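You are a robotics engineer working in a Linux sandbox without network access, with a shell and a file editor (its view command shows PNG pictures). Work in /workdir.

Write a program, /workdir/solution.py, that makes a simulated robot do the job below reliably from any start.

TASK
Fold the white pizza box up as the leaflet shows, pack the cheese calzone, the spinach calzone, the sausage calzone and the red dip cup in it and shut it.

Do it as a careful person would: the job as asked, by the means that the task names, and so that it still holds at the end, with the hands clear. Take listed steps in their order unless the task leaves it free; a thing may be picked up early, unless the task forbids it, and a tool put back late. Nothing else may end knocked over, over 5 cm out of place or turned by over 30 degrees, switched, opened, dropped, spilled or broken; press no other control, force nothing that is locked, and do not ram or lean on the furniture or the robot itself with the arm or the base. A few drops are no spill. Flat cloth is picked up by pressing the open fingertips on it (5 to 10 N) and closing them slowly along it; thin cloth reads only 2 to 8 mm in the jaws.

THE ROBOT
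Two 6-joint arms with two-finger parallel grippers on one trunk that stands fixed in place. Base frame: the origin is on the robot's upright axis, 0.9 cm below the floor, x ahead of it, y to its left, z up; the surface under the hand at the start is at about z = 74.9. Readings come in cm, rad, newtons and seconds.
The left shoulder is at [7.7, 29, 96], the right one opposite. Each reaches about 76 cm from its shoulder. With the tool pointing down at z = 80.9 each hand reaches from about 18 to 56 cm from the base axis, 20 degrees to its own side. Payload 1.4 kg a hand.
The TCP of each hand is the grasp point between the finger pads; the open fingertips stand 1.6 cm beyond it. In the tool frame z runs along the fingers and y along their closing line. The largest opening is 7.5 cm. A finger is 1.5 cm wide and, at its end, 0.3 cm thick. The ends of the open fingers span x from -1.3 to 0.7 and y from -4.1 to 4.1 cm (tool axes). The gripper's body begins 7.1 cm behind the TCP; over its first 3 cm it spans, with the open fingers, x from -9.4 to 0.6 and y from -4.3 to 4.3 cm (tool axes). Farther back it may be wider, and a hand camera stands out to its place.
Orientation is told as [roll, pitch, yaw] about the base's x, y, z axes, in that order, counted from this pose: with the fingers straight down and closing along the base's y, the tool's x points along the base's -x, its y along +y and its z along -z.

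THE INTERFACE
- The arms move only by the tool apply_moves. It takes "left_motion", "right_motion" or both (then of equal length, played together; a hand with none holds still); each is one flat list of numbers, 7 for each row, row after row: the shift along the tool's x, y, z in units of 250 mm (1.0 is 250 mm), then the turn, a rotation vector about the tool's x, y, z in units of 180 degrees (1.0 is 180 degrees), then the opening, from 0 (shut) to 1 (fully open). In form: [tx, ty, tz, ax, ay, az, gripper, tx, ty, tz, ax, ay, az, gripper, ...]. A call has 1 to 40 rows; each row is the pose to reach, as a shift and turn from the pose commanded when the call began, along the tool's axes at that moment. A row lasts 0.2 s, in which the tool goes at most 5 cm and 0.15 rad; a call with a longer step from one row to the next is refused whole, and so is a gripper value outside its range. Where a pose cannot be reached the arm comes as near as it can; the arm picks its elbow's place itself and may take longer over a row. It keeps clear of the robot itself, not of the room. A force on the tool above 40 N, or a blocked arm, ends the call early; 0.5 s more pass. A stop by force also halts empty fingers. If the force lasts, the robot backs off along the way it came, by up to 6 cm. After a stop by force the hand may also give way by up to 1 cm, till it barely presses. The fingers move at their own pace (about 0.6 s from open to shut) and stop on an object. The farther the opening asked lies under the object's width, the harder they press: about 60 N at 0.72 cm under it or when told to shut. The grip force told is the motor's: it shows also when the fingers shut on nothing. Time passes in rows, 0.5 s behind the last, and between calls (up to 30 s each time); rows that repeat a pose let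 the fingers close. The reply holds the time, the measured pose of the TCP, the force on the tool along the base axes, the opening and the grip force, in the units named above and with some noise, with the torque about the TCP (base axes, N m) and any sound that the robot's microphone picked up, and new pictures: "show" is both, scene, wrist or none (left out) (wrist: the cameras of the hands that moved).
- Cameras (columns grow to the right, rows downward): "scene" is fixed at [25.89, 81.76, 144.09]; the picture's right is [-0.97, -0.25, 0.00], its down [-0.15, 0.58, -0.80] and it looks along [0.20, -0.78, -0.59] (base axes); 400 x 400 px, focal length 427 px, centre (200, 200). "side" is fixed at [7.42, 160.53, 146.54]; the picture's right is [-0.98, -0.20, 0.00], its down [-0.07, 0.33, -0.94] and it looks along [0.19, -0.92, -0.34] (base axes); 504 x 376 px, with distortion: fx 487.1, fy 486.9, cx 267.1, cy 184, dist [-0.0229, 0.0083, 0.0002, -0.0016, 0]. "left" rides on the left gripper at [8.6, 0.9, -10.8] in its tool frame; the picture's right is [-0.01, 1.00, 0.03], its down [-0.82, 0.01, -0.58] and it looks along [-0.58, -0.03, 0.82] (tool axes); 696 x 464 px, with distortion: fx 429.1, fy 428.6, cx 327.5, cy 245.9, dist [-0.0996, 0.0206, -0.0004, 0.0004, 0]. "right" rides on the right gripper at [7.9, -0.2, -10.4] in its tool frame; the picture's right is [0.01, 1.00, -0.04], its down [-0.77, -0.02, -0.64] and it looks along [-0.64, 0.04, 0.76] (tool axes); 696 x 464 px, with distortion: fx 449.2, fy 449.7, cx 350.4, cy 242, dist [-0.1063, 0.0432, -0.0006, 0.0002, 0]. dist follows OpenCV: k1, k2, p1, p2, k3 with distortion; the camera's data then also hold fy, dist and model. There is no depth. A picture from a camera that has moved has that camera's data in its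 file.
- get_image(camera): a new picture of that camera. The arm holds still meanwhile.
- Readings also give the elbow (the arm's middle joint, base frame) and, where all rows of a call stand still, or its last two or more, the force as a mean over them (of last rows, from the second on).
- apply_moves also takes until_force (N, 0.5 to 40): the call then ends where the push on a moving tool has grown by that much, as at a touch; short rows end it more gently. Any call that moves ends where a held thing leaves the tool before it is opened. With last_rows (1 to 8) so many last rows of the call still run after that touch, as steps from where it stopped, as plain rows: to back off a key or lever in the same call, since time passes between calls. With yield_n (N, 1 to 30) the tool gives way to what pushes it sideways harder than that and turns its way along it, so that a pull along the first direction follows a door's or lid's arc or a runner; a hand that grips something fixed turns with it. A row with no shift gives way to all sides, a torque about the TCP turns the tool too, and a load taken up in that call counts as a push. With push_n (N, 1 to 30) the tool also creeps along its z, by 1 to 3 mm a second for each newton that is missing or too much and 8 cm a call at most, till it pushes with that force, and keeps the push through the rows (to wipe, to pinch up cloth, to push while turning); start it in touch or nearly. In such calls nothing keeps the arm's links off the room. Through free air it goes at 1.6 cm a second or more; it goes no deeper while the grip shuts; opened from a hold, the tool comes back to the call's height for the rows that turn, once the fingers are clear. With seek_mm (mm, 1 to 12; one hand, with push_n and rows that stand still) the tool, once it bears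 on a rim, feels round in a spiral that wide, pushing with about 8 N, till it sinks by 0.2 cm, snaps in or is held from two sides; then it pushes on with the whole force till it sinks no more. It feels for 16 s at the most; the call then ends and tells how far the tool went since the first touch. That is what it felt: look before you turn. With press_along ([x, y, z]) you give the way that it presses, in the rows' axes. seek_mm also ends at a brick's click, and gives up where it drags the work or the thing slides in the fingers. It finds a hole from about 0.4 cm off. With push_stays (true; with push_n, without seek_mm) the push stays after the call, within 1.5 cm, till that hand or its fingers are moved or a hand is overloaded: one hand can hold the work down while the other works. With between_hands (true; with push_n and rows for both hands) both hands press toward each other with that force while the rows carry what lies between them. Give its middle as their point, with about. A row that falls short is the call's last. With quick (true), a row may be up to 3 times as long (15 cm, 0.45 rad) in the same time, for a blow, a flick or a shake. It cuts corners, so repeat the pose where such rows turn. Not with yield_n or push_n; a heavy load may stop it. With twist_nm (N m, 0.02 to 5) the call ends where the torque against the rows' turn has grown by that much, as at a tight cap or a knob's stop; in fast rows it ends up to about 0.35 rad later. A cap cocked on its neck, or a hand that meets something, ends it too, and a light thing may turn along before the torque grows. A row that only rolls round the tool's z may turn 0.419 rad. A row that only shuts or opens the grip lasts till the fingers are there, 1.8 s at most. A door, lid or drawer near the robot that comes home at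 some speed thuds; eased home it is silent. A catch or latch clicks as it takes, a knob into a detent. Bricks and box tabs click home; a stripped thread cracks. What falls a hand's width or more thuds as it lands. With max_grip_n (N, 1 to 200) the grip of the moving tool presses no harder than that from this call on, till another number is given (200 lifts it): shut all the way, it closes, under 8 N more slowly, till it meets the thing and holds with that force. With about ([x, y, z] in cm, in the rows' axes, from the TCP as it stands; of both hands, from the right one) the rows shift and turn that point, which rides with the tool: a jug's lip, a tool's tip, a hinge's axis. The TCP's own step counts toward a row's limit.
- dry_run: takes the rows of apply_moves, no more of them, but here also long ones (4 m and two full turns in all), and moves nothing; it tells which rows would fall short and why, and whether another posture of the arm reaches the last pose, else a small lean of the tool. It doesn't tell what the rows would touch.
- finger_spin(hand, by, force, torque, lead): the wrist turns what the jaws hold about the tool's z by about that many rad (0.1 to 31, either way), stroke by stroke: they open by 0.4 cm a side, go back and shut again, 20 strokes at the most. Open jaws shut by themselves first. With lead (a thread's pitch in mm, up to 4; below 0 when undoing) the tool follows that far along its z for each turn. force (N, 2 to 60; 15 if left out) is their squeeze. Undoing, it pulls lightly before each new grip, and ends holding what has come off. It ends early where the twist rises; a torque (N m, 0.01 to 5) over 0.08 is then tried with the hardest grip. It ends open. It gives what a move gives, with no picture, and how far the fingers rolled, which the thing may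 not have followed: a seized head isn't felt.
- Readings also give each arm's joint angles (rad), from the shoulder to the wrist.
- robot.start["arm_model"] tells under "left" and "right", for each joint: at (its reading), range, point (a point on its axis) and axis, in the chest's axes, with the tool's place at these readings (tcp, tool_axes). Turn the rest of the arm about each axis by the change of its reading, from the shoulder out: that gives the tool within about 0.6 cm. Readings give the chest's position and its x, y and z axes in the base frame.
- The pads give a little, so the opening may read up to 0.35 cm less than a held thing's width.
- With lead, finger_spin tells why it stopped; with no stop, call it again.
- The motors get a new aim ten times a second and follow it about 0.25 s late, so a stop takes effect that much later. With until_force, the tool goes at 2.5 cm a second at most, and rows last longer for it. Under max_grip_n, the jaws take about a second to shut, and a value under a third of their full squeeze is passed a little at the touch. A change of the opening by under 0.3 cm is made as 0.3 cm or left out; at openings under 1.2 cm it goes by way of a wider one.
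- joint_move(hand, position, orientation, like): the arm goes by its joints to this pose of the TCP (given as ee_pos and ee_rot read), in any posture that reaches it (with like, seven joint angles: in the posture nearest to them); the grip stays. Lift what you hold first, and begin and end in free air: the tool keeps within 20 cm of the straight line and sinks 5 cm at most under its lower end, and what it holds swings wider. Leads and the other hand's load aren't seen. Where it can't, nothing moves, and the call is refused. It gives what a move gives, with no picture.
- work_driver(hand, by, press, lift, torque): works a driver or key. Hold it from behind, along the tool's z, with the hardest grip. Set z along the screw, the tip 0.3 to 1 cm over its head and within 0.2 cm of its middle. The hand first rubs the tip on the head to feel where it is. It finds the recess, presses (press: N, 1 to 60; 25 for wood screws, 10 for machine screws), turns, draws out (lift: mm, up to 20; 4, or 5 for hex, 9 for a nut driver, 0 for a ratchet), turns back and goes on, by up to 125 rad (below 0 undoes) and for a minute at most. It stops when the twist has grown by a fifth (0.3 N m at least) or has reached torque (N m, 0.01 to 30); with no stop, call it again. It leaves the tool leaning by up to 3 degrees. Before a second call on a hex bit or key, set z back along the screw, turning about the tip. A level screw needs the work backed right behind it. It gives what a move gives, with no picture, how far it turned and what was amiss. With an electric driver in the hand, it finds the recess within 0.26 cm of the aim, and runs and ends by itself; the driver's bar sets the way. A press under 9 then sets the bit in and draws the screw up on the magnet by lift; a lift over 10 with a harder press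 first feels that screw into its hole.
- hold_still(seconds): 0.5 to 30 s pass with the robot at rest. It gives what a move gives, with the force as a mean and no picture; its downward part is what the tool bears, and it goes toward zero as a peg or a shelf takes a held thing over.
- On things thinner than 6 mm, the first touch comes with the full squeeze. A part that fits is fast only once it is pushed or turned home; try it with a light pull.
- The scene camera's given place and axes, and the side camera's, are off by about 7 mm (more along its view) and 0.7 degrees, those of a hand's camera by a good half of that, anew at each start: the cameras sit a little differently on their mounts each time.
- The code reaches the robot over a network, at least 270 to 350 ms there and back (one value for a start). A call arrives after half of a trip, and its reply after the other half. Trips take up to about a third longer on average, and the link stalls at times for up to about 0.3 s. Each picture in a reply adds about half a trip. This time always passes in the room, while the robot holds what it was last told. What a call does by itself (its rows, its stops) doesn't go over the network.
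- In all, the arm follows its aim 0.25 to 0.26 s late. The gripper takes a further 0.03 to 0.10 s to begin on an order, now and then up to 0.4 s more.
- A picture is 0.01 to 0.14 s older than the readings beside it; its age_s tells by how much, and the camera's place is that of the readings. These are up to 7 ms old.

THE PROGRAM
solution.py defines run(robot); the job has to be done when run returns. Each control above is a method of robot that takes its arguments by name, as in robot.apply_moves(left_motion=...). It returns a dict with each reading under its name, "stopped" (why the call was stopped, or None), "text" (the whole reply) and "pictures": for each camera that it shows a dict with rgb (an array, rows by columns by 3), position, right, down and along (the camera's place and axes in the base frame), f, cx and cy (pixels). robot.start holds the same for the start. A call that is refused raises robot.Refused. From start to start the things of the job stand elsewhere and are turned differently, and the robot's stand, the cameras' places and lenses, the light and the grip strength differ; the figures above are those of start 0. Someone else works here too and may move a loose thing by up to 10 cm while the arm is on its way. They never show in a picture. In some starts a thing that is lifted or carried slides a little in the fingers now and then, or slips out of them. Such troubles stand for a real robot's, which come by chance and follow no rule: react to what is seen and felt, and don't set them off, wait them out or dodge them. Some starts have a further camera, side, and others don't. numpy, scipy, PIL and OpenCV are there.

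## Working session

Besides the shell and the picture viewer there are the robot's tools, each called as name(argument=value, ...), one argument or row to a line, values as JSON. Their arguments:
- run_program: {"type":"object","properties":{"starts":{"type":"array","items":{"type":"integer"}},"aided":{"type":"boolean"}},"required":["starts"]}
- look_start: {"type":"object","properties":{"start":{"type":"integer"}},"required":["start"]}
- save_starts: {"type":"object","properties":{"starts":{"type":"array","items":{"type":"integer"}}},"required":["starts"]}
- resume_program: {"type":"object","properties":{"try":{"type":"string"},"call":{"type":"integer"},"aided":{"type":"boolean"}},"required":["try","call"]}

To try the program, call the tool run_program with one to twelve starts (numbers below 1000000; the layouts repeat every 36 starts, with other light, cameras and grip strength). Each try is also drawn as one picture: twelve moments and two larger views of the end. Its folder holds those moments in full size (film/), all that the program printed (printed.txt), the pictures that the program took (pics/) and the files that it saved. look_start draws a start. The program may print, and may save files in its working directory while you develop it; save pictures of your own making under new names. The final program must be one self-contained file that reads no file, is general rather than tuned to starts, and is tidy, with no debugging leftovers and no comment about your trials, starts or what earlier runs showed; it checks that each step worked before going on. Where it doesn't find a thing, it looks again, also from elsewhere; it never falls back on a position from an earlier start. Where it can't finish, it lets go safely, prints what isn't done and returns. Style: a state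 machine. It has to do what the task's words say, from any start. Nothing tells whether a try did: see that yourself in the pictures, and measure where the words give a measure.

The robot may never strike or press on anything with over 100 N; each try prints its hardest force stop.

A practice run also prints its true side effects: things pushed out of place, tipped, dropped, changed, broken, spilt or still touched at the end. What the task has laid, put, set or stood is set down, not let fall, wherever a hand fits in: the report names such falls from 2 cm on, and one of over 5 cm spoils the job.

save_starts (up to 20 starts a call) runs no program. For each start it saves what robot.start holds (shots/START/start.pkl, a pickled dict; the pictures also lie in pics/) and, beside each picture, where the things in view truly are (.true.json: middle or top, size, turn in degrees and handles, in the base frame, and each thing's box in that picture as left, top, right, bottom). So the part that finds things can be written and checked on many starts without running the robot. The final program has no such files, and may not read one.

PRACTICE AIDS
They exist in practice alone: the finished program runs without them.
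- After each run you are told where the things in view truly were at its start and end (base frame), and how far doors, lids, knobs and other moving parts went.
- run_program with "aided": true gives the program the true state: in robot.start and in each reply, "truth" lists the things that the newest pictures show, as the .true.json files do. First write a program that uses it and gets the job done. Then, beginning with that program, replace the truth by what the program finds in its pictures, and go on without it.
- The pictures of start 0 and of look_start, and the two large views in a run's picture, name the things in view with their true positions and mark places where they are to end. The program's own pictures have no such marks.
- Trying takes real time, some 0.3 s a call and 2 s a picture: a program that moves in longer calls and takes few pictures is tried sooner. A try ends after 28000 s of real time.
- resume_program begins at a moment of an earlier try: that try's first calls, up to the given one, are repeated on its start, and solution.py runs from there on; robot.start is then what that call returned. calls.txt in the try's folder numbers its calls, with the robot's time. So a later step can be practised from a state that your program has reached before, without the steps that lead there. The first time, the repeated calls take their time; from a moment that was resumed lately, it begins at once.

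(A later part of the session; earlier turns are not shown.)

```bash
cd /workdir && ls && wc -l dev/*.py && cat dev/folds.py
```

```text
__pycache__
blob
cases
dev
ln
lp
mk
mockall
old
pics
runs
shots
solution.py
start0
tmp
tools
   244 dev/arm.py
     1 dev/blob.py
   111 dev/box.py
    62 dev/cam.py
   152 dev/cell.py
   138 dev/dev.py
   334 dev/folds.py
    18 dev/head.py
   254 dev/job.py
   176 dev/kin.py
   142 dev/lid.py
   142 dev/pack.py
   312 dev/plan.py
   323 dev/see.py
    82 dev/solid.py
   138 dev/things.py
    51 dev/x1.py
    22 dev/x2.py
     3 dev/x3.py
     9 dev/x4.py
  2714 total
def middle(name):
    """Where the middle of a panel's free edge lies along its crease."""
    outline = PANELS[name][3]
    y = apply(inv(crease(name)), np.c_[outline, np.zeros(len(outline))])[:, 1]
    return (y.min() + y.max()) / 2 + (1.5 * np.sign(y.sum()) if "wing" in name else 0)


def touch_down(arm, T, spot):
    """Lowers a fingertip until it rests lightly on what lies under it at the pose T."""
    arm.line(above(T, -0.6), step=0.8)
    arm.bear(-4 * Z, spot, 2)
    arm.accept()


class Pinch(Step):
    """Lifts a flat panel: one finger holds its parent down by the crease, the other takes the edge, the hand rolls."""

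    LEAN, PRESS, SQUEEZE = 3.3, 23, 14

    def __init__(self, cell, name):
        super().__init__(cell, name)
        self.depth, self.middle = depth_of(name) - CARD * (name == "inner"), middle(name)
        self.inside = 6.95 - self.depth
        places = (0, -2.5, 2.5) if name == "inner" else (0, -3, 3, -6, 6) if "side" in name else (0, -4, 4)

        def poses(*key):
            return ([self.pose(key, 7.5, -self.inside, -self.LEAN, z)[0] for z in (7, CARD / 2)]
                    + [self.pose(key, self.depth, 0, roll)[0] for roll in (key[3] / 2, key[3])])

        def mark(x):
            return lambda fore, flip, u, roll: apply(self.C, (x, u + self.middle, 0))

        self.ways = Ways(itertools.product(range(-40, 41, 10), (1, -1), places, (46, 36)),
                         lambda fore, flip, u, roll: 0.01 * abs(fore) + 0.015 * abs(u) + 0.015 * (46 - roll),
                         poses, (7.5, 7.5, 6, 6), family(name))
        self.ways.resting(mark(-1.2), lambda inland: 9 * (inland < 1))
        self.ways.resting(mark(self.depth), lambda inland: 0.35 * (np.abs(inland) < 1.6))

    def pose(self, key, width, x, roll, z=CARD / 2):
        T, spot = leaning(key[0], key[1], roll, (x, key[2] + self.middle, z), -width / 2 - 0.1)
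        return self.C @ T, spot

    def work(self, arm, key, plan):
        cell = self.cell
        self.approach(arm, plan.work.poses[0], 7.5)
        T, spot = self.pose(key, 7.5, -self.inside, -self.LEAN)
        T = cell.B @ T
        arm.line(above(T, 2))
        arm.settle(0.2)
        arm.line([above(T, 1), T, above(T, -0.25)], step=0.8)
        arm.bear(-5 * Z, spot * (1, -0.1, 1), 2)
        arm.bear(-self.PRESS * Z, spot * (1, 0.6, 1))
        arm.send([arm.cmd] * 7, np.linspace(7.5, self.depth + 0.6, 8)[1:], loose=True)
        arm.jaws(0, 4, loose=True, max_grip_n=self.SQUEEZE)
        if arm.width > self.depth - 0.8:
            spot, start = self.pose(key, arm.width, 0, 0)[1], arm.pose()
            rolls = key[3] * np.linspace(0, 1, 17) ** 1.4
            arm.through([hinge(apply(start, spot), -self.H[:3, 1], roll * DEG) @ start for roll in rolls],
                        -self.PRESS * Z, [spot] * len(rolls))
        arm.jaws(min(arm.width + 0.35, 7.5), loose=True, max_grip_n=200)
        arm.accept()
        arm.line([arm.pose()] * 2 + [above(arm.pose(), 1.2)], loose=True)
        arm.line([above(arm.pose(), 3), cell.B @ plan.work.poses[0]], width=7.5, loose=True)
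        cell.ang[self.name] = 15


class Fold(Step):
    """A step in which a finger pushes a panel round its crease."""

    def swing(self, arm, start, end, pose, push, lead=20, steer=False):
        """Follows pose(angle) = (pose, fingertip, opening), each stretch from where the hand has truly got to."""
        B, H, grid = self.cell.B, self.H, np.arange(start, end + 8)
        track = np.array([apply(inv(self.C) @ T, spot) * (1, 0, 1) for T, spot, _ in map(pose, grid)])
        angle, extra, bias = start, 0.0, np.zeros(3)
        for _ in range(30):
            to, force = min(angle + lead, end + 4), push(angle + 5)
            poses, spots, widths = zip(*map(pose, np.linspace(angle, to, 4)[1:]))
            arm.through([shift(*H[:3, :3] @ bias) @ B @ T for T in poses], force + extra * unit(force), spots, widths, hold=0)
            tip = spots[-1] * (1, arm.width / max(widths[-1], 0.1), 1)
            off = track - apply(inv(H) @ arm.pose(), tip) * (1, 0, 1)
            k = np.linalg.norm(off, axis=1).argmin()
            angle, bias = grid[k], steer * np.clip(0.9 * bias + 0.5 * off[k], -0.8, 0.8)
            extra = max(0, extra + np.clip((to - angle - 6) / 8, -1, 1.5))
            if angle >= end - 5 or extra >= 8:
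                break
        return angle

    def across(self, angle):
        """The direction in which a panel at this angle moves on."""
        return (self.H @ bent(angle))[:3, 2]


class Sweep(Fold):
    """Bends a lifted panel so far over, with the outer finger of the open hand, that it springs back to upright."""

    def __init__(self, cell, name, top):
        super().__init__(cell, name)
        self.top, self.start, self.depth, self.middle = top, cell.ang[name], depth_of(name), middle(name)
        self.changes = family(name)
        rolls = [(-20, -20), (-10, -10), (-3, -5)] + [(-3, 15), (-10, 0)] * (top < 155)

        def poses(*key):
            return [above(self.pose(key, angle, out)[0], z) for angle, out, z in
                    ((self.start, 1.2, 6), (self.start, 1.2, 0), (90, 0, 0), (top, 0, 0), (80, 3.5, 6))]

        self.ways = Ways([(*key, *roll) for key in itertools.product(range(-40, 41, 10), (1, -1), (0, -3, 3, -6, 6))
                          for roll in rolls],
                         lambda fore, flip, u, roll, _: 0.005 * abs(fore) + 0.02 * abs(u) + 0.1 * (roll > -5),
                         poses, 7.5, family(name))
        self.helps = holds(18, 22, 26, 30, 34) if PANELS[name][0] == "lid" else holds(-8, -4, 0, 4, 8)

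    def mismatch(self, key, places):
        return 0.04 * np.abs(apply(inv(self.C), places)[:, 1] - self.middle - key[2])

    def pose(self, key, angle, out=0.0, under=1.7):
        """The finger bears on the panel's edge with its pad or, when the panel leans away, on its face with its tip."""
        roll = np.interp(angle, (30, 100), key[3:])
        if angle < 90 + roll:
            p = apply(bent(angle), (self.depth, 0, -CARD / 2))
            p = p - bent(roll)[:3, 2] * min(under, p[2])
        else:
            p = apply(bent(angle), (self.depth - under, 0, -CARD / 2 - 0.15 * np.sin((angle - 90 - roll) * DEG)))
        T, spot = leaning(key[0], key[1], roll, p + (out, key[2] + self.middle, 0), 3.75)
        return self.C @ T, spot, 7.5

    def work(self, arm, key, plan):
        cell = self.cell
        self.approach(arm, plan.work.poses[0], 7.5)
        start, out = cell.ang[self.name], self.H[:3, 0]
        height = self.depth * np.sin(start * DEG)
        under = height if height < 2.6 else 1.9
        T, spot, _ = self.pose(key, start, 1.2, under)
        T = cell.B @ T
        on_table = height < 2.6 and cell.inland(apply(T, spot)) > 1
        if not on_table:
            under = min(1.9, height - 0.45)
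            T = cell.B @ self.pose(key, start, 1.2, under)[0]

        def pose(angle):
            return self.pose(key, angle, 0, np.interp(angle, (90, 125), (under, 1.9)))

        arm.line(above(T, under + 2))
        arm.settle(0.5)
        if on_table:
            touch_down(arm, T, spot)
        else:
            arm.line(T, step=0.8)
            arm.settle(0.2)
        arm.line(cell.B @ pose(start)[0], 0.4, push=-5 * out - on_table * Z, spot=spot)
        self.swing(arm, start, self.top, pose,
                   lambda a: self.across(a) * np.interp(a, (0, 70, 110, 170), (1.5, 4, 7, 11)) - out * np.interp(a, (20, 70), (4, 0)))
        arm.accept()
        arm.line([shift(*1.5 * out + 4 * Z) @ arm.pose(), cell.B @ plan.work.poses[-1]], 1, loose=True)
        cell.ang[self.name] = 85


def overhang(R, way):
    """How far the shut fingers stand out in this level direction beyond their tip."""
    S = moved(frame(R), finger_spheres(0))
    up, ahead = S[:, 2] - S[:, 2].min(), S[:, :3] @ way + S[:, 3]
    return ahead[up < 4].max() - ahead[up < 0.4].max()


def touching(T, block, away):
    """The tool pose, moved away until its shut fingers just touch the block."""
    s = np.arange(-0.5, 7, 0.05)
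    hit = np.nonzero(Blocks([block]).gap(moved(T, finger_spheres(0)) + s[:, None, None] * np.r_[away, 0]) < 0)[0]
    return shift(*away * (s[hit[-1]] if len(hit) else 0)) @ T


class Ear(Fold):
    """Bends an ear of a raised side in with the shut fingers."""

    def __init__(self, cell, name, top):
        super().__init__(cell, name)
        self.top, self.start, self.angles, self.side = top, cell.ang[name], dict(cell.ang), PANELS[name][0]
        self.depth, self.middle = depth_of(name), middle(name)
        face = {a: (self.C @ bent(a))[:3, 2] for a in (self.start, 0, 50, 100, top)}
        self.tips = [apply(self.C @ bent(a), (self.depth - 1.7, self.middle, -out)) + z * Z for a, out, z in
                     ((self.start, 2.5, 5), (self.start, 2.5, -1), (45, 0.5, -1), (90, 0.5, 0), (top, 0.5, 0), (70, 0.5, 5))]

        def cost(*key):
            R = STANCES[key]
            return 0.004 * key[0] + 0.2 * overhang(R, face[top]) + 0.03 * sum(overhang(R, face[a]) for a in (0, 50, 100))

        def poses(*key):
            back = face[self.start] * overhang(STANCES[key], face[self.start])
            return [placed(STANCES[key], tip - back * (k < 2)) for k, tip in enumerate(self.tips)]

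        self.ways = Ways([key for key, R in STANCES.items() if overhang(R, face[top]) < 1.5 and overhang(R, face[0]) < 2.2],
                         cost, poses, 0, family(self.side))
        self.helps = holds(-8, 0, 8, 18, 26)

    def mismatch(self, key, places):
        return 9 * (np.linalg.norm(places[:, :2] - self.tips[4][:2], axis=1) < 7)

    def pose(self, key, angle, out=0.0):
        P = self.C @ bent(angle)
        tip = apply(P, (self.depth - np.interp(angle, (40, 100), (1.3, 1.9)), self.middle, 0))
        away = unit(P[:3, 2] * (-1, -1, 0))
        T = touching(placed(STANCES[key], tip - np.interp(angle, (40, 100), (1.4, 0.5)) * Z),
                     box_blocks(np.eye(4), {**self.angles, self.name: angle})[self.name], away)
        return shift(*away * out) @ T, TIP, 0

    def work(self, arm, key, plan):
        cell, up = self.cell, shift(*5 * self.C[:3, 1] * np.sign(self.C[2, 1]))
        self.approach(arm, up @ self.pose(key, self.start, 1.3)[0], 0)
        start = cell.ang[self.name]
        first = self.pose(key, start, 1.5)[0]
        arm.line([cell.B @ up @ first, cell.B @ first], step=1)
        arm.settle(0.2)
        self.swing(arm, start - 10, self.top, lambda a: self.pose(key, a),
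                   lambda a: self.across(a) * 0.007 * max(a, 20), 28)
        back = [cell.B @ self.pose(key, a)[0] for a in np.linspace(self.top, 0.55 * self.top - 15, 7)]
        arm.accept()
        arm.line(back)
        arm.rise(6)
        cell.ang[self.name] = 0.55 * self.top


class Roll(Fold):
    """Raises the front wall, rolls the inner wall over the front ears and presses its tabs home.

    The hand's path is told by the inner wall's slope, the sum of the three creases' angles.
    """

    HEEL = np.array([-9.0, 0, -7.1])
    STATION = (40.5, 9, 177)

    def __init__(self, cell):
        super().__init__(cell, "front")
        front, bend = cell.ang["front"], cell.ang["rim"] + cell.ang["inner"]
        self.start = front + bend
        self.fronts = (front, front + 8, max(front + 10, 76))
        self.slopes = np.add(self.fronts, (bend, max(bend + 15, 35), max(bend + 15, 50)))
        self.level = max(self.slopes[-1], 172)

        def poses(*key):
            return ([above(self.carried(key, a, out)[0], z) for a, out, z in ((self.start, 1.5, 5), (self.start, 1.5, 0), (120, 0, 0))]
                    + [self.rolled(key, a)[0] for a in (180, 268)] + [self.heeled(key, 31)])

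        self.ways = Ways([(fore * s, s, u * s) for fore in range(-30, 11, 10) for s in (1, -1) for u in (3.5, 5)],
                         lambda fore, flip, u: 0.005 * abs(fore) + 0.02 * abs(u), poses, (0, 0, 0, 5, 5, 2), PANELS)
        self.ways.resting(lambda fore, flip, u: apply(self.C, (12.5, u, 0)), lambda inland: 9 * (inland < 1.5))
        self.helps = holds(1, 4)

    def mismatch(self, key, places):
        return 0.02 * np.abs(places[:, 0])

    def straddled(self, key, slope, front, reach, lean, gap=None, out=0.0):
        """One finger is this far along the inner wall; the other is shut on it, or backs the front wall at a gap."""
        rim = np.interp(slope, (20, 60, 200, 270), (0, 12, 14, 70))
        P = bent(front) @ shift(5.31, 0, 0) @ bent(rim) @ shift(0.68, 0, 0) @ bent(slope - front - rim)
        p = apply(P, (reach, 0, -0.3))
        if slope < 95 - lean:
            edge, along = apply(P, (5.27, 0, -0.3)), bent(95 - lean)[:3, 0]
            p = edge - along * min(5.27 - reach, edge[2] / along[2])
        width = 0 if gap is None else np.clip((5.31 * np.cos(front * DEG) + gap - p[0]) / np.cos(lean * DEG), 1.3, 7.5)
        T, spot = leaning(key[0], key[1], -lean, p + (out, key[2], 0), -width / 2 - 0.1)
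        return self.C @ T, spot, width

    def carried(self, key, a, out=0.0):
        return self.straddled(key, a, np.interp(a, self.slopes, self.fronts), np.interp(a, (100, 150), (3.4, 3.7)),
                              np.interp(a, (90, 175), (35, 26)), np.interp(a, (110, 150), (0, 1.2)) if a > 110 else None, out)

    def rolled(self, key, a):
        return self.straddled(key, a, np.interp(a, (180, 230), (77, 86)), np.interp(a, (235, 260), (3.6, 3.3)),
                              np.interp(a, (180, 200, 240), (30, 17, 0)), 0.1)

    def heeled(self, key, tilt):
        return self.C @ leaning(tilt * key[1], key[1], 0, (-0.34, key[2], 2.6))[0]

    def work(self, arm, key, plan):
        cell = self.cell
        self.approach(arm, plan.work.poses[0], self.carried(key, self.start)[2])
        self.get_under(arm, key)
        cell.clicks = 0
        if self.raise_wall(arm, key):
            cell.ang["front"] = 48
            if self.roll_over(arm, key):
                self.press_home(arm)
        arm.bear((0, 0, 0))
        arm.jaws(max(arm.width, 5), loose=True, max_grip_n=200)
        arm.rise(8)

    def get_under(self, arm, key):
        """Brings the fingertip under the inner wall, along the table if its edge is low."""
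        cell, out = self.cell, self.H[:3, 0]
        T, spot, _ = self.carried(key, self.start)
        height, T = apply(T, spot)[2], cell.B @ T
        if height > 1:
            arm.line(shift(*1.8 * out if self.start < 110 else -1.5 * self.across(self.start)) @ T)
            arm.settle(0.3)
            arm.line(T)
            return
        T = shift(*1.5 * out - height * Z) @ T
        arm.line(above(T, 2))
        arm.settle(0.5)
        touch_down(arm, T, spot)
        high = lowest(moved(arm.pose(), finger_spheres(arm.width))) + 0.12 - cell.table
        arm.offset = arm.offset @ shift(0, 0, 0.6 * np.clip(high, -0.7, 0.7))
        arm.nudge(-1.7 * out, 0.4, push=-5 * out - Z, spot=spot)

    def raise_wall(self, arm, key):
        """Lifts the inner wall, and with it the front wall, and lays it level; tells whether that worked."""
        def push(a):
            here, there = (apply(self.cell.B @ T, spot) for T, spot, _ in (self.carried(key, a), self.carried(key, a + 8)))
            return unit(there - here) * np.interp(a, (150, 178), (3, 7)) - self.H[:3, 0] * np.interp(a, (20, 90), (3.5, 0))

        return self.swing(arm, self.start, self.level, lambda a: self.carried(key, a), push, steer=True) > 150

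    def roll_over(self, arm, key):
        """Draws the outer finger up to the front wall and rolls the inner wall down; tells whether the jaws hold both."""
        B = self.cell.B
        rows = np.linspace((self.level, 76, 3.7, 26, 1.2), (self.level + 4, 77, 3.6, 30, 0.1), 6)
        poses, spots, widths = zip(*(self.straddled(key, *row) for row in rows))
        arm.through([B @ T for T in poses], -7 * Z, spots, widths)
        if self.swing(arm, self.level, 258, lambda a: self.rolled(key, a),
                      lambda a: -Z * np.interp(a, (215, 250), (9, 4)), steer=True) < 235:
            return False
        arm.accept()
        arm.line([B @ self.heeled(key, key[0] * key[1])] * 3, width=1.25, loose=True)
        arm.line([B @ self.heeled(key, t) for t in np.linspace(key[0] * key[1], 29, 8)], turn=0.07, loose=True)
        arm.jaws(0, 6, loose=True, max_grip_n=6)
        return arm.width > 0.55

    def press_home(self, arm):
        """Holds the double wall between the jaws and rubs its top down with the heel of the hand."""
        along = self.H[:3, 1]
        arm.bear(-24 * Z, self.HEEL)
        for k, way in enumerate((2, -2, -2, 2, 2, -2)):
            if k == 4 and self.cell.clicks >= 2:
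                break
            arm.nudge(way * along, 0.3, push=5 * way * along - 24 * Z, spot=self.HEEL, loose=True)
```

```bash
cd /workdir && cat tmp/p1.py && python3 tmp/p1.py 076 | cut -c1-220
```

```text
import pickle,glob,sys,numpy as np,zlib,re
for m in 'head kin cam box solid see'.split(): exec(open(f'/workdir/dev/{m}.py').read())
LONG={'s':'side','w':'wing'}
for d in sorted(glob.glob('/workdir/runs/'+sys.argv[1]+'*')):
    L=pickle.load(open(d+'/log.pkl','rb')); ch={h:Chain(h,L[0]['out']['arm_model'][h]) for h in SIDE}; er={h:Errors(ch[h]) for h in SIDE}
    for l in open(d+'/notes.txt'):
        m=re.match(r'\[(\d+)\] (\d+) Pinch (\S+) (.)(\S+).*?=(-?\d+)',l)
        if not m: continue
        b,a=int(m[1]),int(m[2]); name=LONG.get(m[3][0],'')+m[3][1] if len(m[3])==2 else m[3]; h='left' if m[4]=='l' else 'right'
        A,E,K=pickle.loads(zlib.decompress(L[a]['state']))[:3]; er[h].weights=E[h]; es=L[a+1:b+1]; k=[e['tag'].split('<')[0] for e in es].index('jaws')
        def st(e):
            o=e['out']; T=inv(K['B']@crease(name))@er[h].true(pose_of(o[h+'_ee_pos'],o[h+'_ee_rot']))@A[h]['offset']; s=np.sign(T[0,1]); w=o[h+'_grip_width']
            return f"{w:.2f} g{o[h+'_gripper_force']:2.0f} r{np.arcsin(s*T[2,1])/DEG:5.1f}"+(f" gap{apply(T,(0,s*w/2,1.6))[0]-depth_of(name):5.1f}" if e is es[k] else '')
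        print(d[-2:],f'{m[3]:5} {m[4]+m[5]:17}',st(es[k-3])[-6:],'|',st(es[k-1]),'|',st(es[k]),'|',st(es[k+1]),'->',m[6])
10 s+    l(-10,1,0,36)     r -3.0 | 6.07 g 8 r -0.4 | 6.03 g15 r -0.7 gap  0.8 | 4.12 g 0 r 33.9 -> 13
10 s-    r(30,-1,-3,46)    r -3.2 | 6.21 g16 r -2.7 | 6.21 g16 r -2.7 gap -0.2 | 0.00 g 0 r 42.5 -> 7
10 inner l(0,1,2.5,46)     r -2.8 | 6.24 g18 r -1.8 | 6.21 g18 r -1.8 gap  0.1 | 5.24 g16 r 42.2 -> 5
10 w-    r(0,-1,4,36)      r -3.6 | 5.32 g17 r -2.3 | 5.31 g15 r -2.3 gap -0.0 | 4.11 g 6 r 33.1 -> 13
11 s-    l(0,1,0,46)       r -2.7 | 6.12 g 9 r -2.4 | 6.12 g 9 r -2.4 gap  0.1 | 2.17 g 0 r 41.2 -> 11
11 inner l(0,1,0,46)       r -2.3 | 6.15 g16 r -1.1 | 6.15 g15 r -1.1 gap  0.0 | 5.19 g10 r 42.9 -> 12
11 w-    l(-10,1,4,46)     r -3.4 | 5.31 g14 r -2.1 | 5.31 g14 r -2.1 gap  0.0 | 4.06 g15 r 42.7 -> 18
11 flap  r(20,-1,4,46)     r -2.8 | 5.39 g16 r -0.6 | 5.39 g16 r -0.6 gap  0.2 | 4.00 g13 r 45.0 -> 19
13 s+    l(30,-1,0,46)     r -2.7 | 6.17 g13 r  0.2 | 6.17 g13 r  0.2 gap  1.9 | 2.25 g 0 r 42.5 -> 3
13 s-    l(-40,1,0,46)     r -3.9 | 6.20 g14 r -3.3 | 6.20 g14 r -3.3 gap -0.2 | 0.97 g 0 r 41.1 -> 1
13 inner l(-10,1,0,46)     r -3.4 | 5.95 g 7 r -2.1 | 5.90 g14 r -2.0 gap  0.2 | 5.20 g12 r 43.2 -> 11
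13 w+    r(-10,-1,-4,36)   r -3.2 | 5.22 g15 r -0.9 | 5.22 g14 r -0.9 gap  0.5 | 3.65 g 0 r 34.1 -> 12
13 flap  r(0,-1,0,46)      r -3.1 | 5.38 g18 r -1.8 | 5.38 g17 r -1.8 gap  0.4 | 4.05 g17 r 43.7 -> 19
15 s+    l(10,-1,-6,46)    r -3.1 | 6.13 g14 r -2.0 | 6.13 g14 r -2.0 gap  0.3 | 4.13 g 0 r 42.8 -> 20
15 s-    l(-10,1,6,46)     r -3.4 | 6.18 g14 r -2.4 | 6.18 g14 r -2.4 gap  0.2 | 3.02 g 0 r 41.4 -> 12
15 inner l(0,1,0,36)       r -3.2 | 5.99 g 7 r -1.1 | 5.89 g12 r -1.1 gap  0.5 | 5.27 g16 r 34.1 -> 4
15 flap  r(20,-1,-4,46)    r -2.3 | 5.24 g13 r -0.6 | 5.24 g13 r -0.6 gap -0.0 | 4.02 g14 r 46.0 -> 19
20 s+    l(0,1,0,36)       r -3.1 | 6.16 g14 r -1.7 | 6.14 g14 r -1.7 gap  1.2 | 2.83 g 0 r 33.1 -> 9
20 s-    l(0,-1,0,46)      r -3.3 | 6.14 g14 r -2.7 | 6.11 g13 r -2.8 gap  0.4 | 0.96 g 0 r 41.0 -> 4
20 inner l(0,1,2.5,46)     r -3.4 | 6.16 g14 r -2.6 | 6.16 g13 r -2.6 gap -0.2 | 5.20 g 9 r 43.0 -> 13
20 w-    l(-20,1,4,36)     r -2.9 | 5.25 g10 r -2.1 | 5.23 g10 r -2.1 gap -0.2 | 0.42 g 0 r 30.2 -> 0
22 s+    l(0,-1,0,36)      r -2.8 | 6.05 g 7 r -1.4 | 6.02 g15 r -1.4 gap  0.9 | 3.34 g 0 r 32.8 -> 14
22 s-    l(0,-1,0,46)      r -3.0 | 6.26 g16 r -3.3 | 6.25 g16 r -3.2 gap -0.2 | 1.09 g 0 r 40.9 -> 11
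22 inner l(0,1,0,46)       r -3.1 | 6.14 g16 r -1.8 | 6.14 g16 r -1.8 gap  0.1 | 5.23 g13 r 43.0 -> 8
22 w+    l(30,-1,0,46)     r -3.5 | 5.24 g15 r -1.3 | 5.24 g15 r -1.3 gap  1.0 | 1.44 g 0 r 42.3 -> 18
22 flap  r(10,-1,-4,46)    r -2.6 | 5.35 g16 r -0.9 | 5.34 g16 r -0.9 gap -0.1 | 4.09 g16 r 45.0 -> 22
26 s+    l(20,-1,0,46)     r -2.8 | 6.05 g 7 r -0.9 | 5.95 g10 r -0.9 gap  0.9 | 1.25 g 0 r 40.5 -> 0
26 inner l(0,1,2.5,36)     r -2.8 | 6.35 g25 r -1.7 | 6.35 g16 r -1.7 gap  0.1 | 5.30 g13 r 34.2 -> 4
26 flap  r(30,-1,0,46)     r -3.0 | 5.30 g12 r -2.1 | 5.30 g12 r -2.1 gap -0.5 | 0.20 g 0 r 43.5 -> 2
29 s+    r(-20,1,3,36)     r -3.2 | 6.33 g20 r -2.6 | 6.33 g16 r -2.6 gap  0.8 | 5.30 g 7 r 33.6 -> 15
29 w-    r(0,1,0,46)       r -3.4 | 5.36 g16 r -2.9 | 5.36 g15 r -2.9 gap -0.7 | 0.00 g 0 r 41.0 -> 14
29 w+    r(0,1,0,36)       r -3.0 | 5.38 g21 r -1.7 | 5.38 g16 r -1.5 gap  0.6 | 4.35 g 4 r 34.4 -> 13
29 flap  r(0,-1,-4,46)     r -3.1 | 5.49 g25 r -2.1 | 5.47 g15 r -2.1 gap -0.1 | 4.05 g15 r 43.4 -> 22
t3 s+    r(-20,1,0,46)     r -3.0 | 6.07 g 7 r -1.3 | 5.97 g11 r -1.2 gap  1.1 | 2.02 g 0 r 40.0 -> 8
t3 s-    r(30,-1,-3,46)    r -4.1 | 6.09 g11 r -2.8 | 6.09 g11 r -2.8 gap -0.1 | 0.00 g42 r 41.9 -> 0
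t3 inner l(-10,1,0,46)     r -2.7 | 6.14 g14 r -0.9 | 6.12 g14 r -0.9 gap -0.4 | 5.20 g12 r 44.6 -> 10
t3 w-    r(0,-1,0,46)      r -3.5 | 5.30 g13 r -2.7 | 5.29 g12 r -2.7 gap  0.4 | 0.00 g 0 r 40.0 -> 0
t3 flap  r(0,-1,0,46)      r -3.2 | 5.37 g14 r -0.7 | 5.37 g15 r -0.7 gap  0.0 | 4.05 g16 r 45.1 -> 19
t4 s+    l(40,-1,6,46)     r -2.3 | 6.22 g15 r -0.3 | 6.22 g14 r -0.3 gap  0.7 | 3.07 g 0 r 31.6 -> 4
t4 inner l(-10,1,0,46)     r -2.4 | 6.18 g16 r -1.0 | 6.18 g16 r -1.0 gap -0.6 | 5.14 g14 r 45.2 -> 16
t4 flap  r(0,-1,-4,46)     r -3.5 | 5.37 g17 r -2.1 | 5.37 g16 r -2.1 gap -0.4 | 4.03 g17 r 43.0 -> 19
t5 s-    l(0,1,0,46)       r -3.0 | 6.15 g10 r -2.8 | 6.12 g10 r -2.8 gap -0.1 | 1.60 g 0 r 40.6 -> 9
t5 inner l(0,1,-2.5,46)    r -3.2 | 6.22 g17 r -2.1 | 6.22 g16 r -2.1 gap  0.1 | 5.20 g11 r 43.0 -> 11
t5 w-    r(0,-1,0,46)      r -3.8 | 5.37 g16 r -3.0 | 5.34 g16 r -3.0 gap -0.1 | 0.00 g 0 r 39.5 -> 0
t5 flap  r(0,-1,0,46)      r -3.1 | 5.30 g14 r -2.1 | 5.30 g13 r -2.1 gap  0.2 | 4.08 g15 r 43.6 -> 20
t7 s+    r(-20,1,6,46)     r -3.5 | 5.97 g 5 r -2.0 | 5.86 g 8 r -2.0 gap  0.3 | 1.77 g 0 r 40.8 -> 0
t7 s-    r(40,-1,-3,46)    r -2.4 | 6.09 g11 r -2.6 | 6.09 g10 r -2.6 gap -0.2 | 0.00 g40 r 43.2 -> 0
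t7 inner l(0,1,0,46)       r -2.6 | 6.15 g11 r -1.1 | 6.15 g12 r -1.1 gap -0.3 | 5.13 g11 r 44.1 -> 16
t7 w-    r(0,-1,0,46)      r -3.0 | 5.19 g10 r -1.9 | 5.19 g10 r -1.9 gap  0.0 | 0.00 g 0 r 40.3 -> 0
t7 flap  r(0,-1,4,46)      r -3.4 | 5.28 g13 r -2.3 | 5.28 g12 r -2.3 gap  0.4 | 4.12 g15 r 43.8 -> 20
```

```bash
cd /workdir && cat dev/arm.py dev/x4.py dev/x3.py && sed -n '/^class Pinch/,/^class Fold/p' old/dev_c/folds.py | sed -n '/def work/,$p'
```

```text
class Fault(Exception):
    """A step did not go as planned."""


class Arm:
    """Moves one arm. Poses are true ones; the motors' friction and the reading's error are allowed for."""

    DEAD = np.array([0.0055, 0.0055, 0.0035, 0.018, 0.017, 0.013])
    SAG = np.array([0, 0.004, 0.0025, 0.001, 0, 0])
    STIFF = np.array([80.0, 80, 80, 15, 10, 10])

    def __init__(self, cell, name):
        self.cell, self.name = cell, name
        self.chain = Chain(name, cell.robot.start["arm_model"][name])
        self.err = Errors(self.chain)
        self.offset = np.eye(4)
        self.trim = np.zeros((2, 6))
        self.burden = np.zeros((0, 4))
        self.update(cell.robot.start)
        self.grip = self.width / 7.5
        self.restart()

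    def restart(self):
        self.cmd, self.goal = self.read.copy(), self.q.copy()
        self.way, self.load = np.zeros(6), np.zeros(6)

    def resync(self):
        """In free air, commands the present pose outright, as it is not sure where a failed move left the command."""
        T = self.read
        self.cell.call("joint_move", hand=self.name, position=T[:3, 3].tolist(), orientation=rpy_of(T).tolist(),
                       like=self.chain.reading(self.q).tolist())
        self.restart()
        self.cmd = T

    def resume(self):
        """A stop cancels the commands of both arms; one that was pressing takes its push up again."""
        before, self.cmd = self.cmd, self.read.copy()
        if self.load.any():
            self.send([between(self.cmd, before, 0.5), before])

    def accept(self):
        """Takes the place where the arm has got to as its goal."""
        self.goal = self.q.copy()

    def update(self, reply):
        if self.name + "_ee_pos" in reply:
            self.read = pose_of(reply[self.name + "_ee_pos"], reply[self.name + "_ee_rot"])
            self.q = self.chain.ik(self.read)[0]
            self.width = reply[self.name + "_grip_width"]
            self.squeeze = reply[self.name + "_gripper_force"]
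            self.force = np.array(reply[self.name + "_contact_force"])

    @property
    def other(self):
        return self.cell.arms["left" if self.name == "right" else "right"]

    def pose(self):
        return self.err.true(self.read) @ self.offset

    def reading(self, T):
        """What is read when the tool truly stands at T."""
        return self.err.read(T @ inv(self.offset))

    def solve(self, readings):
        """Joint angles for poses as they are read."""
        Q, room = self.chain.ik(readings)
        if room.min() < min(self.chain.ik(self.read)[1], 0) - 0.06:
            raise Fault(f"{self.name} arm: the pose is out of its range")
        return np.clip(Q, self.chain.low + 0.02, self.chain.high - 0.02)

    def spheres(self):
        return arm_spheres(self.chain, self.chain.ik(self.pose())[0], self.width)

    def aims(self, Q, push=(0, 0, 0), spot=TIP):
        """Poses to command for these joint angles, so that the tool's spot pushes with that force."""
        out, before = [], self.load
        for k, q in enumerate(Q):
            way = np.clip(self.way + (q - self.goal) / 0.003, -1, 1)
            full = np.r_[push, cross(self.chain.fk(q)[:3, :3] @ spot, push)]
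            load = before + (full - before) * min(1, (k + 1) / min(len(Q), 3))
            # The motors take up their friction over several rows, or the force read jumps.
            n = int(np.abs(way - self.way)[:3].max() / (0.6 if np.linalg.norm(push) > 10 else 1.1)) + 1
            for t in np.arange(1, n + 1) / n:
                p, w, f = (a + t * (b - a) for a, b in ((self.goal, q), (self.way, way), (self.load, load)))
                J = self.chain.jacobian(p)
                friction = w * (self.DEAD + 0.00055 * np.abs(J[2])) + ((1 - w) * self.trim[0] + (1 + w) * self.trim[1]) / 2
                out.append(self.chain.fk(p + friction - self.SAG + J.T @ f / 100 / self.STIFF))
            self.goal, self.way, self.load = q, way, load
        return out

    def join(self, aims):
        """Fills in aims where a step would be too long for one row."""
        out = []
        for A, B in zip([self.cmd] + aims, aims):
            d, a = apart(A, B)
            n = int(max(d / 4.8, a / 0.145)) + 1
            out += [between(A, B, (i + 1) / n) for i in range(n)]
        return out

    def send(self, aims, width=None, hold=1, loose=False, **options):
        """Plays the aims. The opening goes to width (cm), or through a list of widths."""
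        aims = self.join(aims + [aims[-1] if aims else self.cmd] * hold)
        grips = np.atleast_1d(self.grip if width is None else np.divide(width, 7.5))
        grips = np.interp(np.arange(len(aims)), np.linspace(0, max(len(aims) - hold - 1, 1), len(grips)), grips)
        show = options.pop("show", "none")
        for k in range(0, len(aims), 40):
            rows = []
            for T, self.grip in zip(aims[k:k + 40], grips[k:]):
                D = inv(self.cmd) @ T
                rows += [*(D[:3, 3] / 25), *(rotvec(D[:3, :3]) / np.pi), self.grip]
            reply = self.cell.call("apply_moves", **{self.name + "_motion": [float(v) for v in rows]},
                                   show=show if k + 40 >= len(aims) else "none", **options)
            passed, self.cmd = [self.cmd] + aims[k:], T
            if reply["stopped"]:
                self.other.resume()
                if loose and "held thing left" in reply["stopped"]:
                    self.cmd = self.read.copy()
                    done = min(k + int(re.search(r"row (\d+)", reply["stopped"])[1]), len(aims) - 1)
                    return self.send(aims[done:], grips[done:] * 7.5, 0, loose, show=show, **options)
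                self.restart()
                raise Fault(f"{self.name} arm: {reply['stopped']}")
            short = re.search(r"out of reach.*row (\d+): (.*?); short by ([\d.]+)", reply["text"])
            if short:
                A, B = passed[int(short[1]) - 1:][:2]
                self.cmd = between(B, A, min(1, float(short[3]) / (apart(A, B)[0] + 1e-6)))
                self.accept()
                raise Fault(f"{self.name} arm: {short[2]}")
        return reply

    def line(self, poses, step=1.5, turn=0.1, push=(0, 0, 0), spot=TIP, **options):
        """Straight lines through the poses."""
        path, A = [], self.chain.fk(self.goal)
        for T in np.reshape(poses, (-1, 4, 4)):
            B = self.reading(T)
            d, a = apart(A, B)
            n = int(max(d / step, a / turn) - 1e-6) + 1
            path += [between(A, B, (i + 1) / n) for i in range(n)]
            A = B
        return self.send(self.aims(self.solve(np.array(path)), push, spot), **options)

    def through(self, poses, push, spots, widths=None, **options):
        """Goes on from where it has got to through close poses, each with its own spot and opening."""
        self.accept()
        aims, openings = [], [self.grip * 7.5]
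        for k, (T, spot) in enumerate(zip(poses, spots)):
            more = self.aims([self.solve(self.reading(T))], push, spot)
            aims += more
            openings += openings[-1:] * (len(more) - 1) + [widths[k] if widths else openings[-1]]
        return self.send(aims, openings[1:], loose=True, **options)

    def nudge(self, way, step=1.5, **options):
        """A straight move from where the hand has got to."""
        self.accept()
        return self.line(shift(*way) @ self.pose(), step, **options)

    def bear(self, push, spot=TIP, rows=3, **options):
        """Pushes, where the hand has got to, with this force."""
        self.accept()
        return self.send(self.aims([self.goal] * rows, push, spot), loose=True, **options)

    def rise(self, height, aside=(0, 0, 0), **options):
        """Ends any push and lifts the hand, toward the shoulder as far as its reach demands."""
        self.accept()
        T = self.pose()
        home = unit((self.chain.base - T[:3, 3]) * (1, 1, 0))
        ends = [shift(*(height * Z + aside + back * home)) @ T for back in (0, 1, 2, -1, 4, -3)]
        end = max(ends, key=lambda E: min(self.chain.ik(self.reading(E))[1], 0))
        return self.line([T] * (1 + self.load.any()) + [end], loose=True, **options)

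    def jaws(self, width, rows=3, **options):
        return self.send([], width, rows, **options)

    def adapt(self, rate):
        """Learns each joint's friction, in the way that it last went, from how far it stayed short."""
        short = np.clip(self.goal - self.q, -0.02, 0.02) * (np.abs(self.way) > 0.9)
        self.trim[(self.way > 0).astype(int), range(6)] += rate * short

    def settle(self, within=0.15, tries=3):
        """In free air, takes out what the arm has stayed short of its goal."""
        for _ in range(tries):
            d, a = apart(self.read, self.chain.fk(self.goal))
            if d < within and a < 0.025:
                break
            self.adapt(0.7)
            short = self.goal - self.q
            self.way = np.where(np.abs(short) > 0.003, np.sign(short), self.way)
            self.send(self.aims([self.goal]))

    def go(self, T, width=None, **options):
        """Goes to a pose through free air."""
        end = self.solve(self.reading(T))
        gap = self.cell.gauge(self, max(self.width, width or 0))
        self.trim *= 0.5
        Q = [q for a, b in self.route(self.goal, end, gap) for q in self.steps(a, b, 3.4, 0.115)]
        return self.send(self.aims(Q), width, **options)

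    def steps(self, a, b, step, turn):
        T = self.chain.fk(np.linspace(a, b, 5))
        d, w = np.max([apart(A, B) for A, B in zip(T, T[1:])], 0) * 4
        return np.linspace(a, b, int(max(d / step, w / turn)) + 2)[1:]

    def route(self, start, end, gap):
        """Legs in joint space that keep clear of everything; the ends may lie closer than the rest."""
        ends = [(self.chain.fk(q), min(gap(q) - 0.3, 2.5)) for q in (start, end)]

        def clear(a, b):
            Q = self.steps(a, b, 1.5, 0.08)
            P = self.chain.fk(Q)[:, :3, 3]
            need = np.min([g + 0.2 * np.linalg.norm(P - T[:3, 3], axis=1) for T, g in ends], 0)
            return (gap(Q) > np.minimum(need, 2.5)).all()

        def raised(q, T):
            ways = [T @ shift(0, 0, -back) for back in (0, 4)]
            Q, room = self.chain.ik(np.array([shift(0, 0, up) @ A for up in (5, 10) for A in ways]))
            return [p for p in Q[room > 0.05] if clear(q, p)]

        if clear(start, end):
            return [(start, end)]
        trees = [[[q]] + [[q, p] for p in raised(q, T)] for q, (T, _) in zip((start, end), ends)]
        for a in trees[0]:
            for b in trees[1]:
                if clear(a[-1], b[-1]):
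                    return list(zip(a + b[::-1], (a + b[::-1])[1:]))
        rng = np.random.default_rng(0)
        for k in range(1500):
            target = np.clip(start + (end - start) * rng.random() + rng.normal(0, 0.6, 6),
                             self.chain.low + 0.1, self.chain.high - 0.1)
            joined = []
            for tree in trees[::1 if k % 2 else -1]:
                near = min(tree, key=lambda p: np.linalg.norm(p[-1] - target))
                if not joined:
                    target = near[-1] + (target - near[-1]) * min(1, 0.7 / np.linalg.norm(target - near[-1]))
                if self.chain.ik(self.chain.fk(target))[1] < 0.05 or not clear(near[-1], target):
                    break
                tree.append(near + [target])
                joined.append(tree)
            if len(joined) == 2:
                nodes, legs = trees[0][-1] + trees[1][-1][-2::-1], []
                while len(nodes) > 1:
                    far = next(j for j in range(len(nodes) - 1, 0, -1) if j == 1 or clear(nodes[0], nodes[j]))
                    legs.append((nodes[0], nodes[far]))
                    nodes = nodes[far:]
                return legs
        raise Fault(f"{self.name} arm: no free way")
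CHEAT = True
def main(J):
    cell = J.cell; J.visit(State.SURVEY)
    for name in ('side+', 'side-', 'inner', 'wing-', 'wing+', 'flap'):
        s = J.step = Pinch(cell, name); plan = s.plan(cell.B)
        if plan.score < 0.2 or plan.work.blockers: continue
        R.log[-1]['state'] = dumps(J)
        try: s.perform(plan)
        except Fault as e: R.say('FAULT', e); release_both(cell)
MAXFAULT = 3
Job.VISITS.update({State.SIDES: 14, State.EARS: 14, State.FRONT: 6, State.FLAPS: 14, State.PACK: 10, State.SHUT: 6, State.CHECK: 2})
CHEAT = True
    def work(self, arm, key, plan):
        cell, opening = self.cell, self.depth + 0.93
        self.approach(arm, plan.work.poses[0], 7.5)
        T, spot = self.pose(key, 7.5, -self.inside, -self.LEAN)
        T, out = cell.B @ T, self.H[:3, 0]
        arm.line(above(T, 2))
        arm.settle(0.2)
        arm.line([above(T, 1), T, above(T, -0.25)], step=0.8)
        arm.bear(-5 * Z, spot * (1, -0.1, 1), 2)
        inward = max(0, 1.15 - (7.5 - opening) / 2)
        arm.send([shift(*-out * inward * t) @ arm.cmd for t in np.linspace(0, 1, 6)],
                 np.linspace(7.5, opening, 7)[1:], loose=True)
        arm.bear(-self.PRESS * Z, spot * (1, 0.5, 1))
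        arm.jaws(0, 6, loose=True, max_grip_n=self.SQUEEZE)
        if arm.width > self.depth - 0.8:
            spot, start, rolls = self.pose(key, arm.width, 0, 0)[1], arm.pose(), np.linspace(0, key[3], 14)
            arm.through([hinge(apply(start, spot), -self.H[:3, 1], roll * DEG) @ start for roll in rolls],
                        -self.PRESS * Z, [spot] * len(rolls))
        arm.jaws(min(arm.width + 0.35, 7.5), loose=True, max_grip_n=200)
        arm.accept()
        arm.line([arm.pose()] * 2 + [above(arm.pose(), 1.2)], loose=True)
        arm.line([above(arm.pose(), 3), cell.B @ plan.work.poses[0]], width=7.5, loose=True, show="wrist")
        cell.box.loosen(0.5, 1)
        self.review()

    def review(self, shots=None):
        if self.name == "inner":
            self.cell.box.doubt["rim"] = 4
        self.cell.measure(self.name, 0, 35, shots)


class Fold(Step):
```

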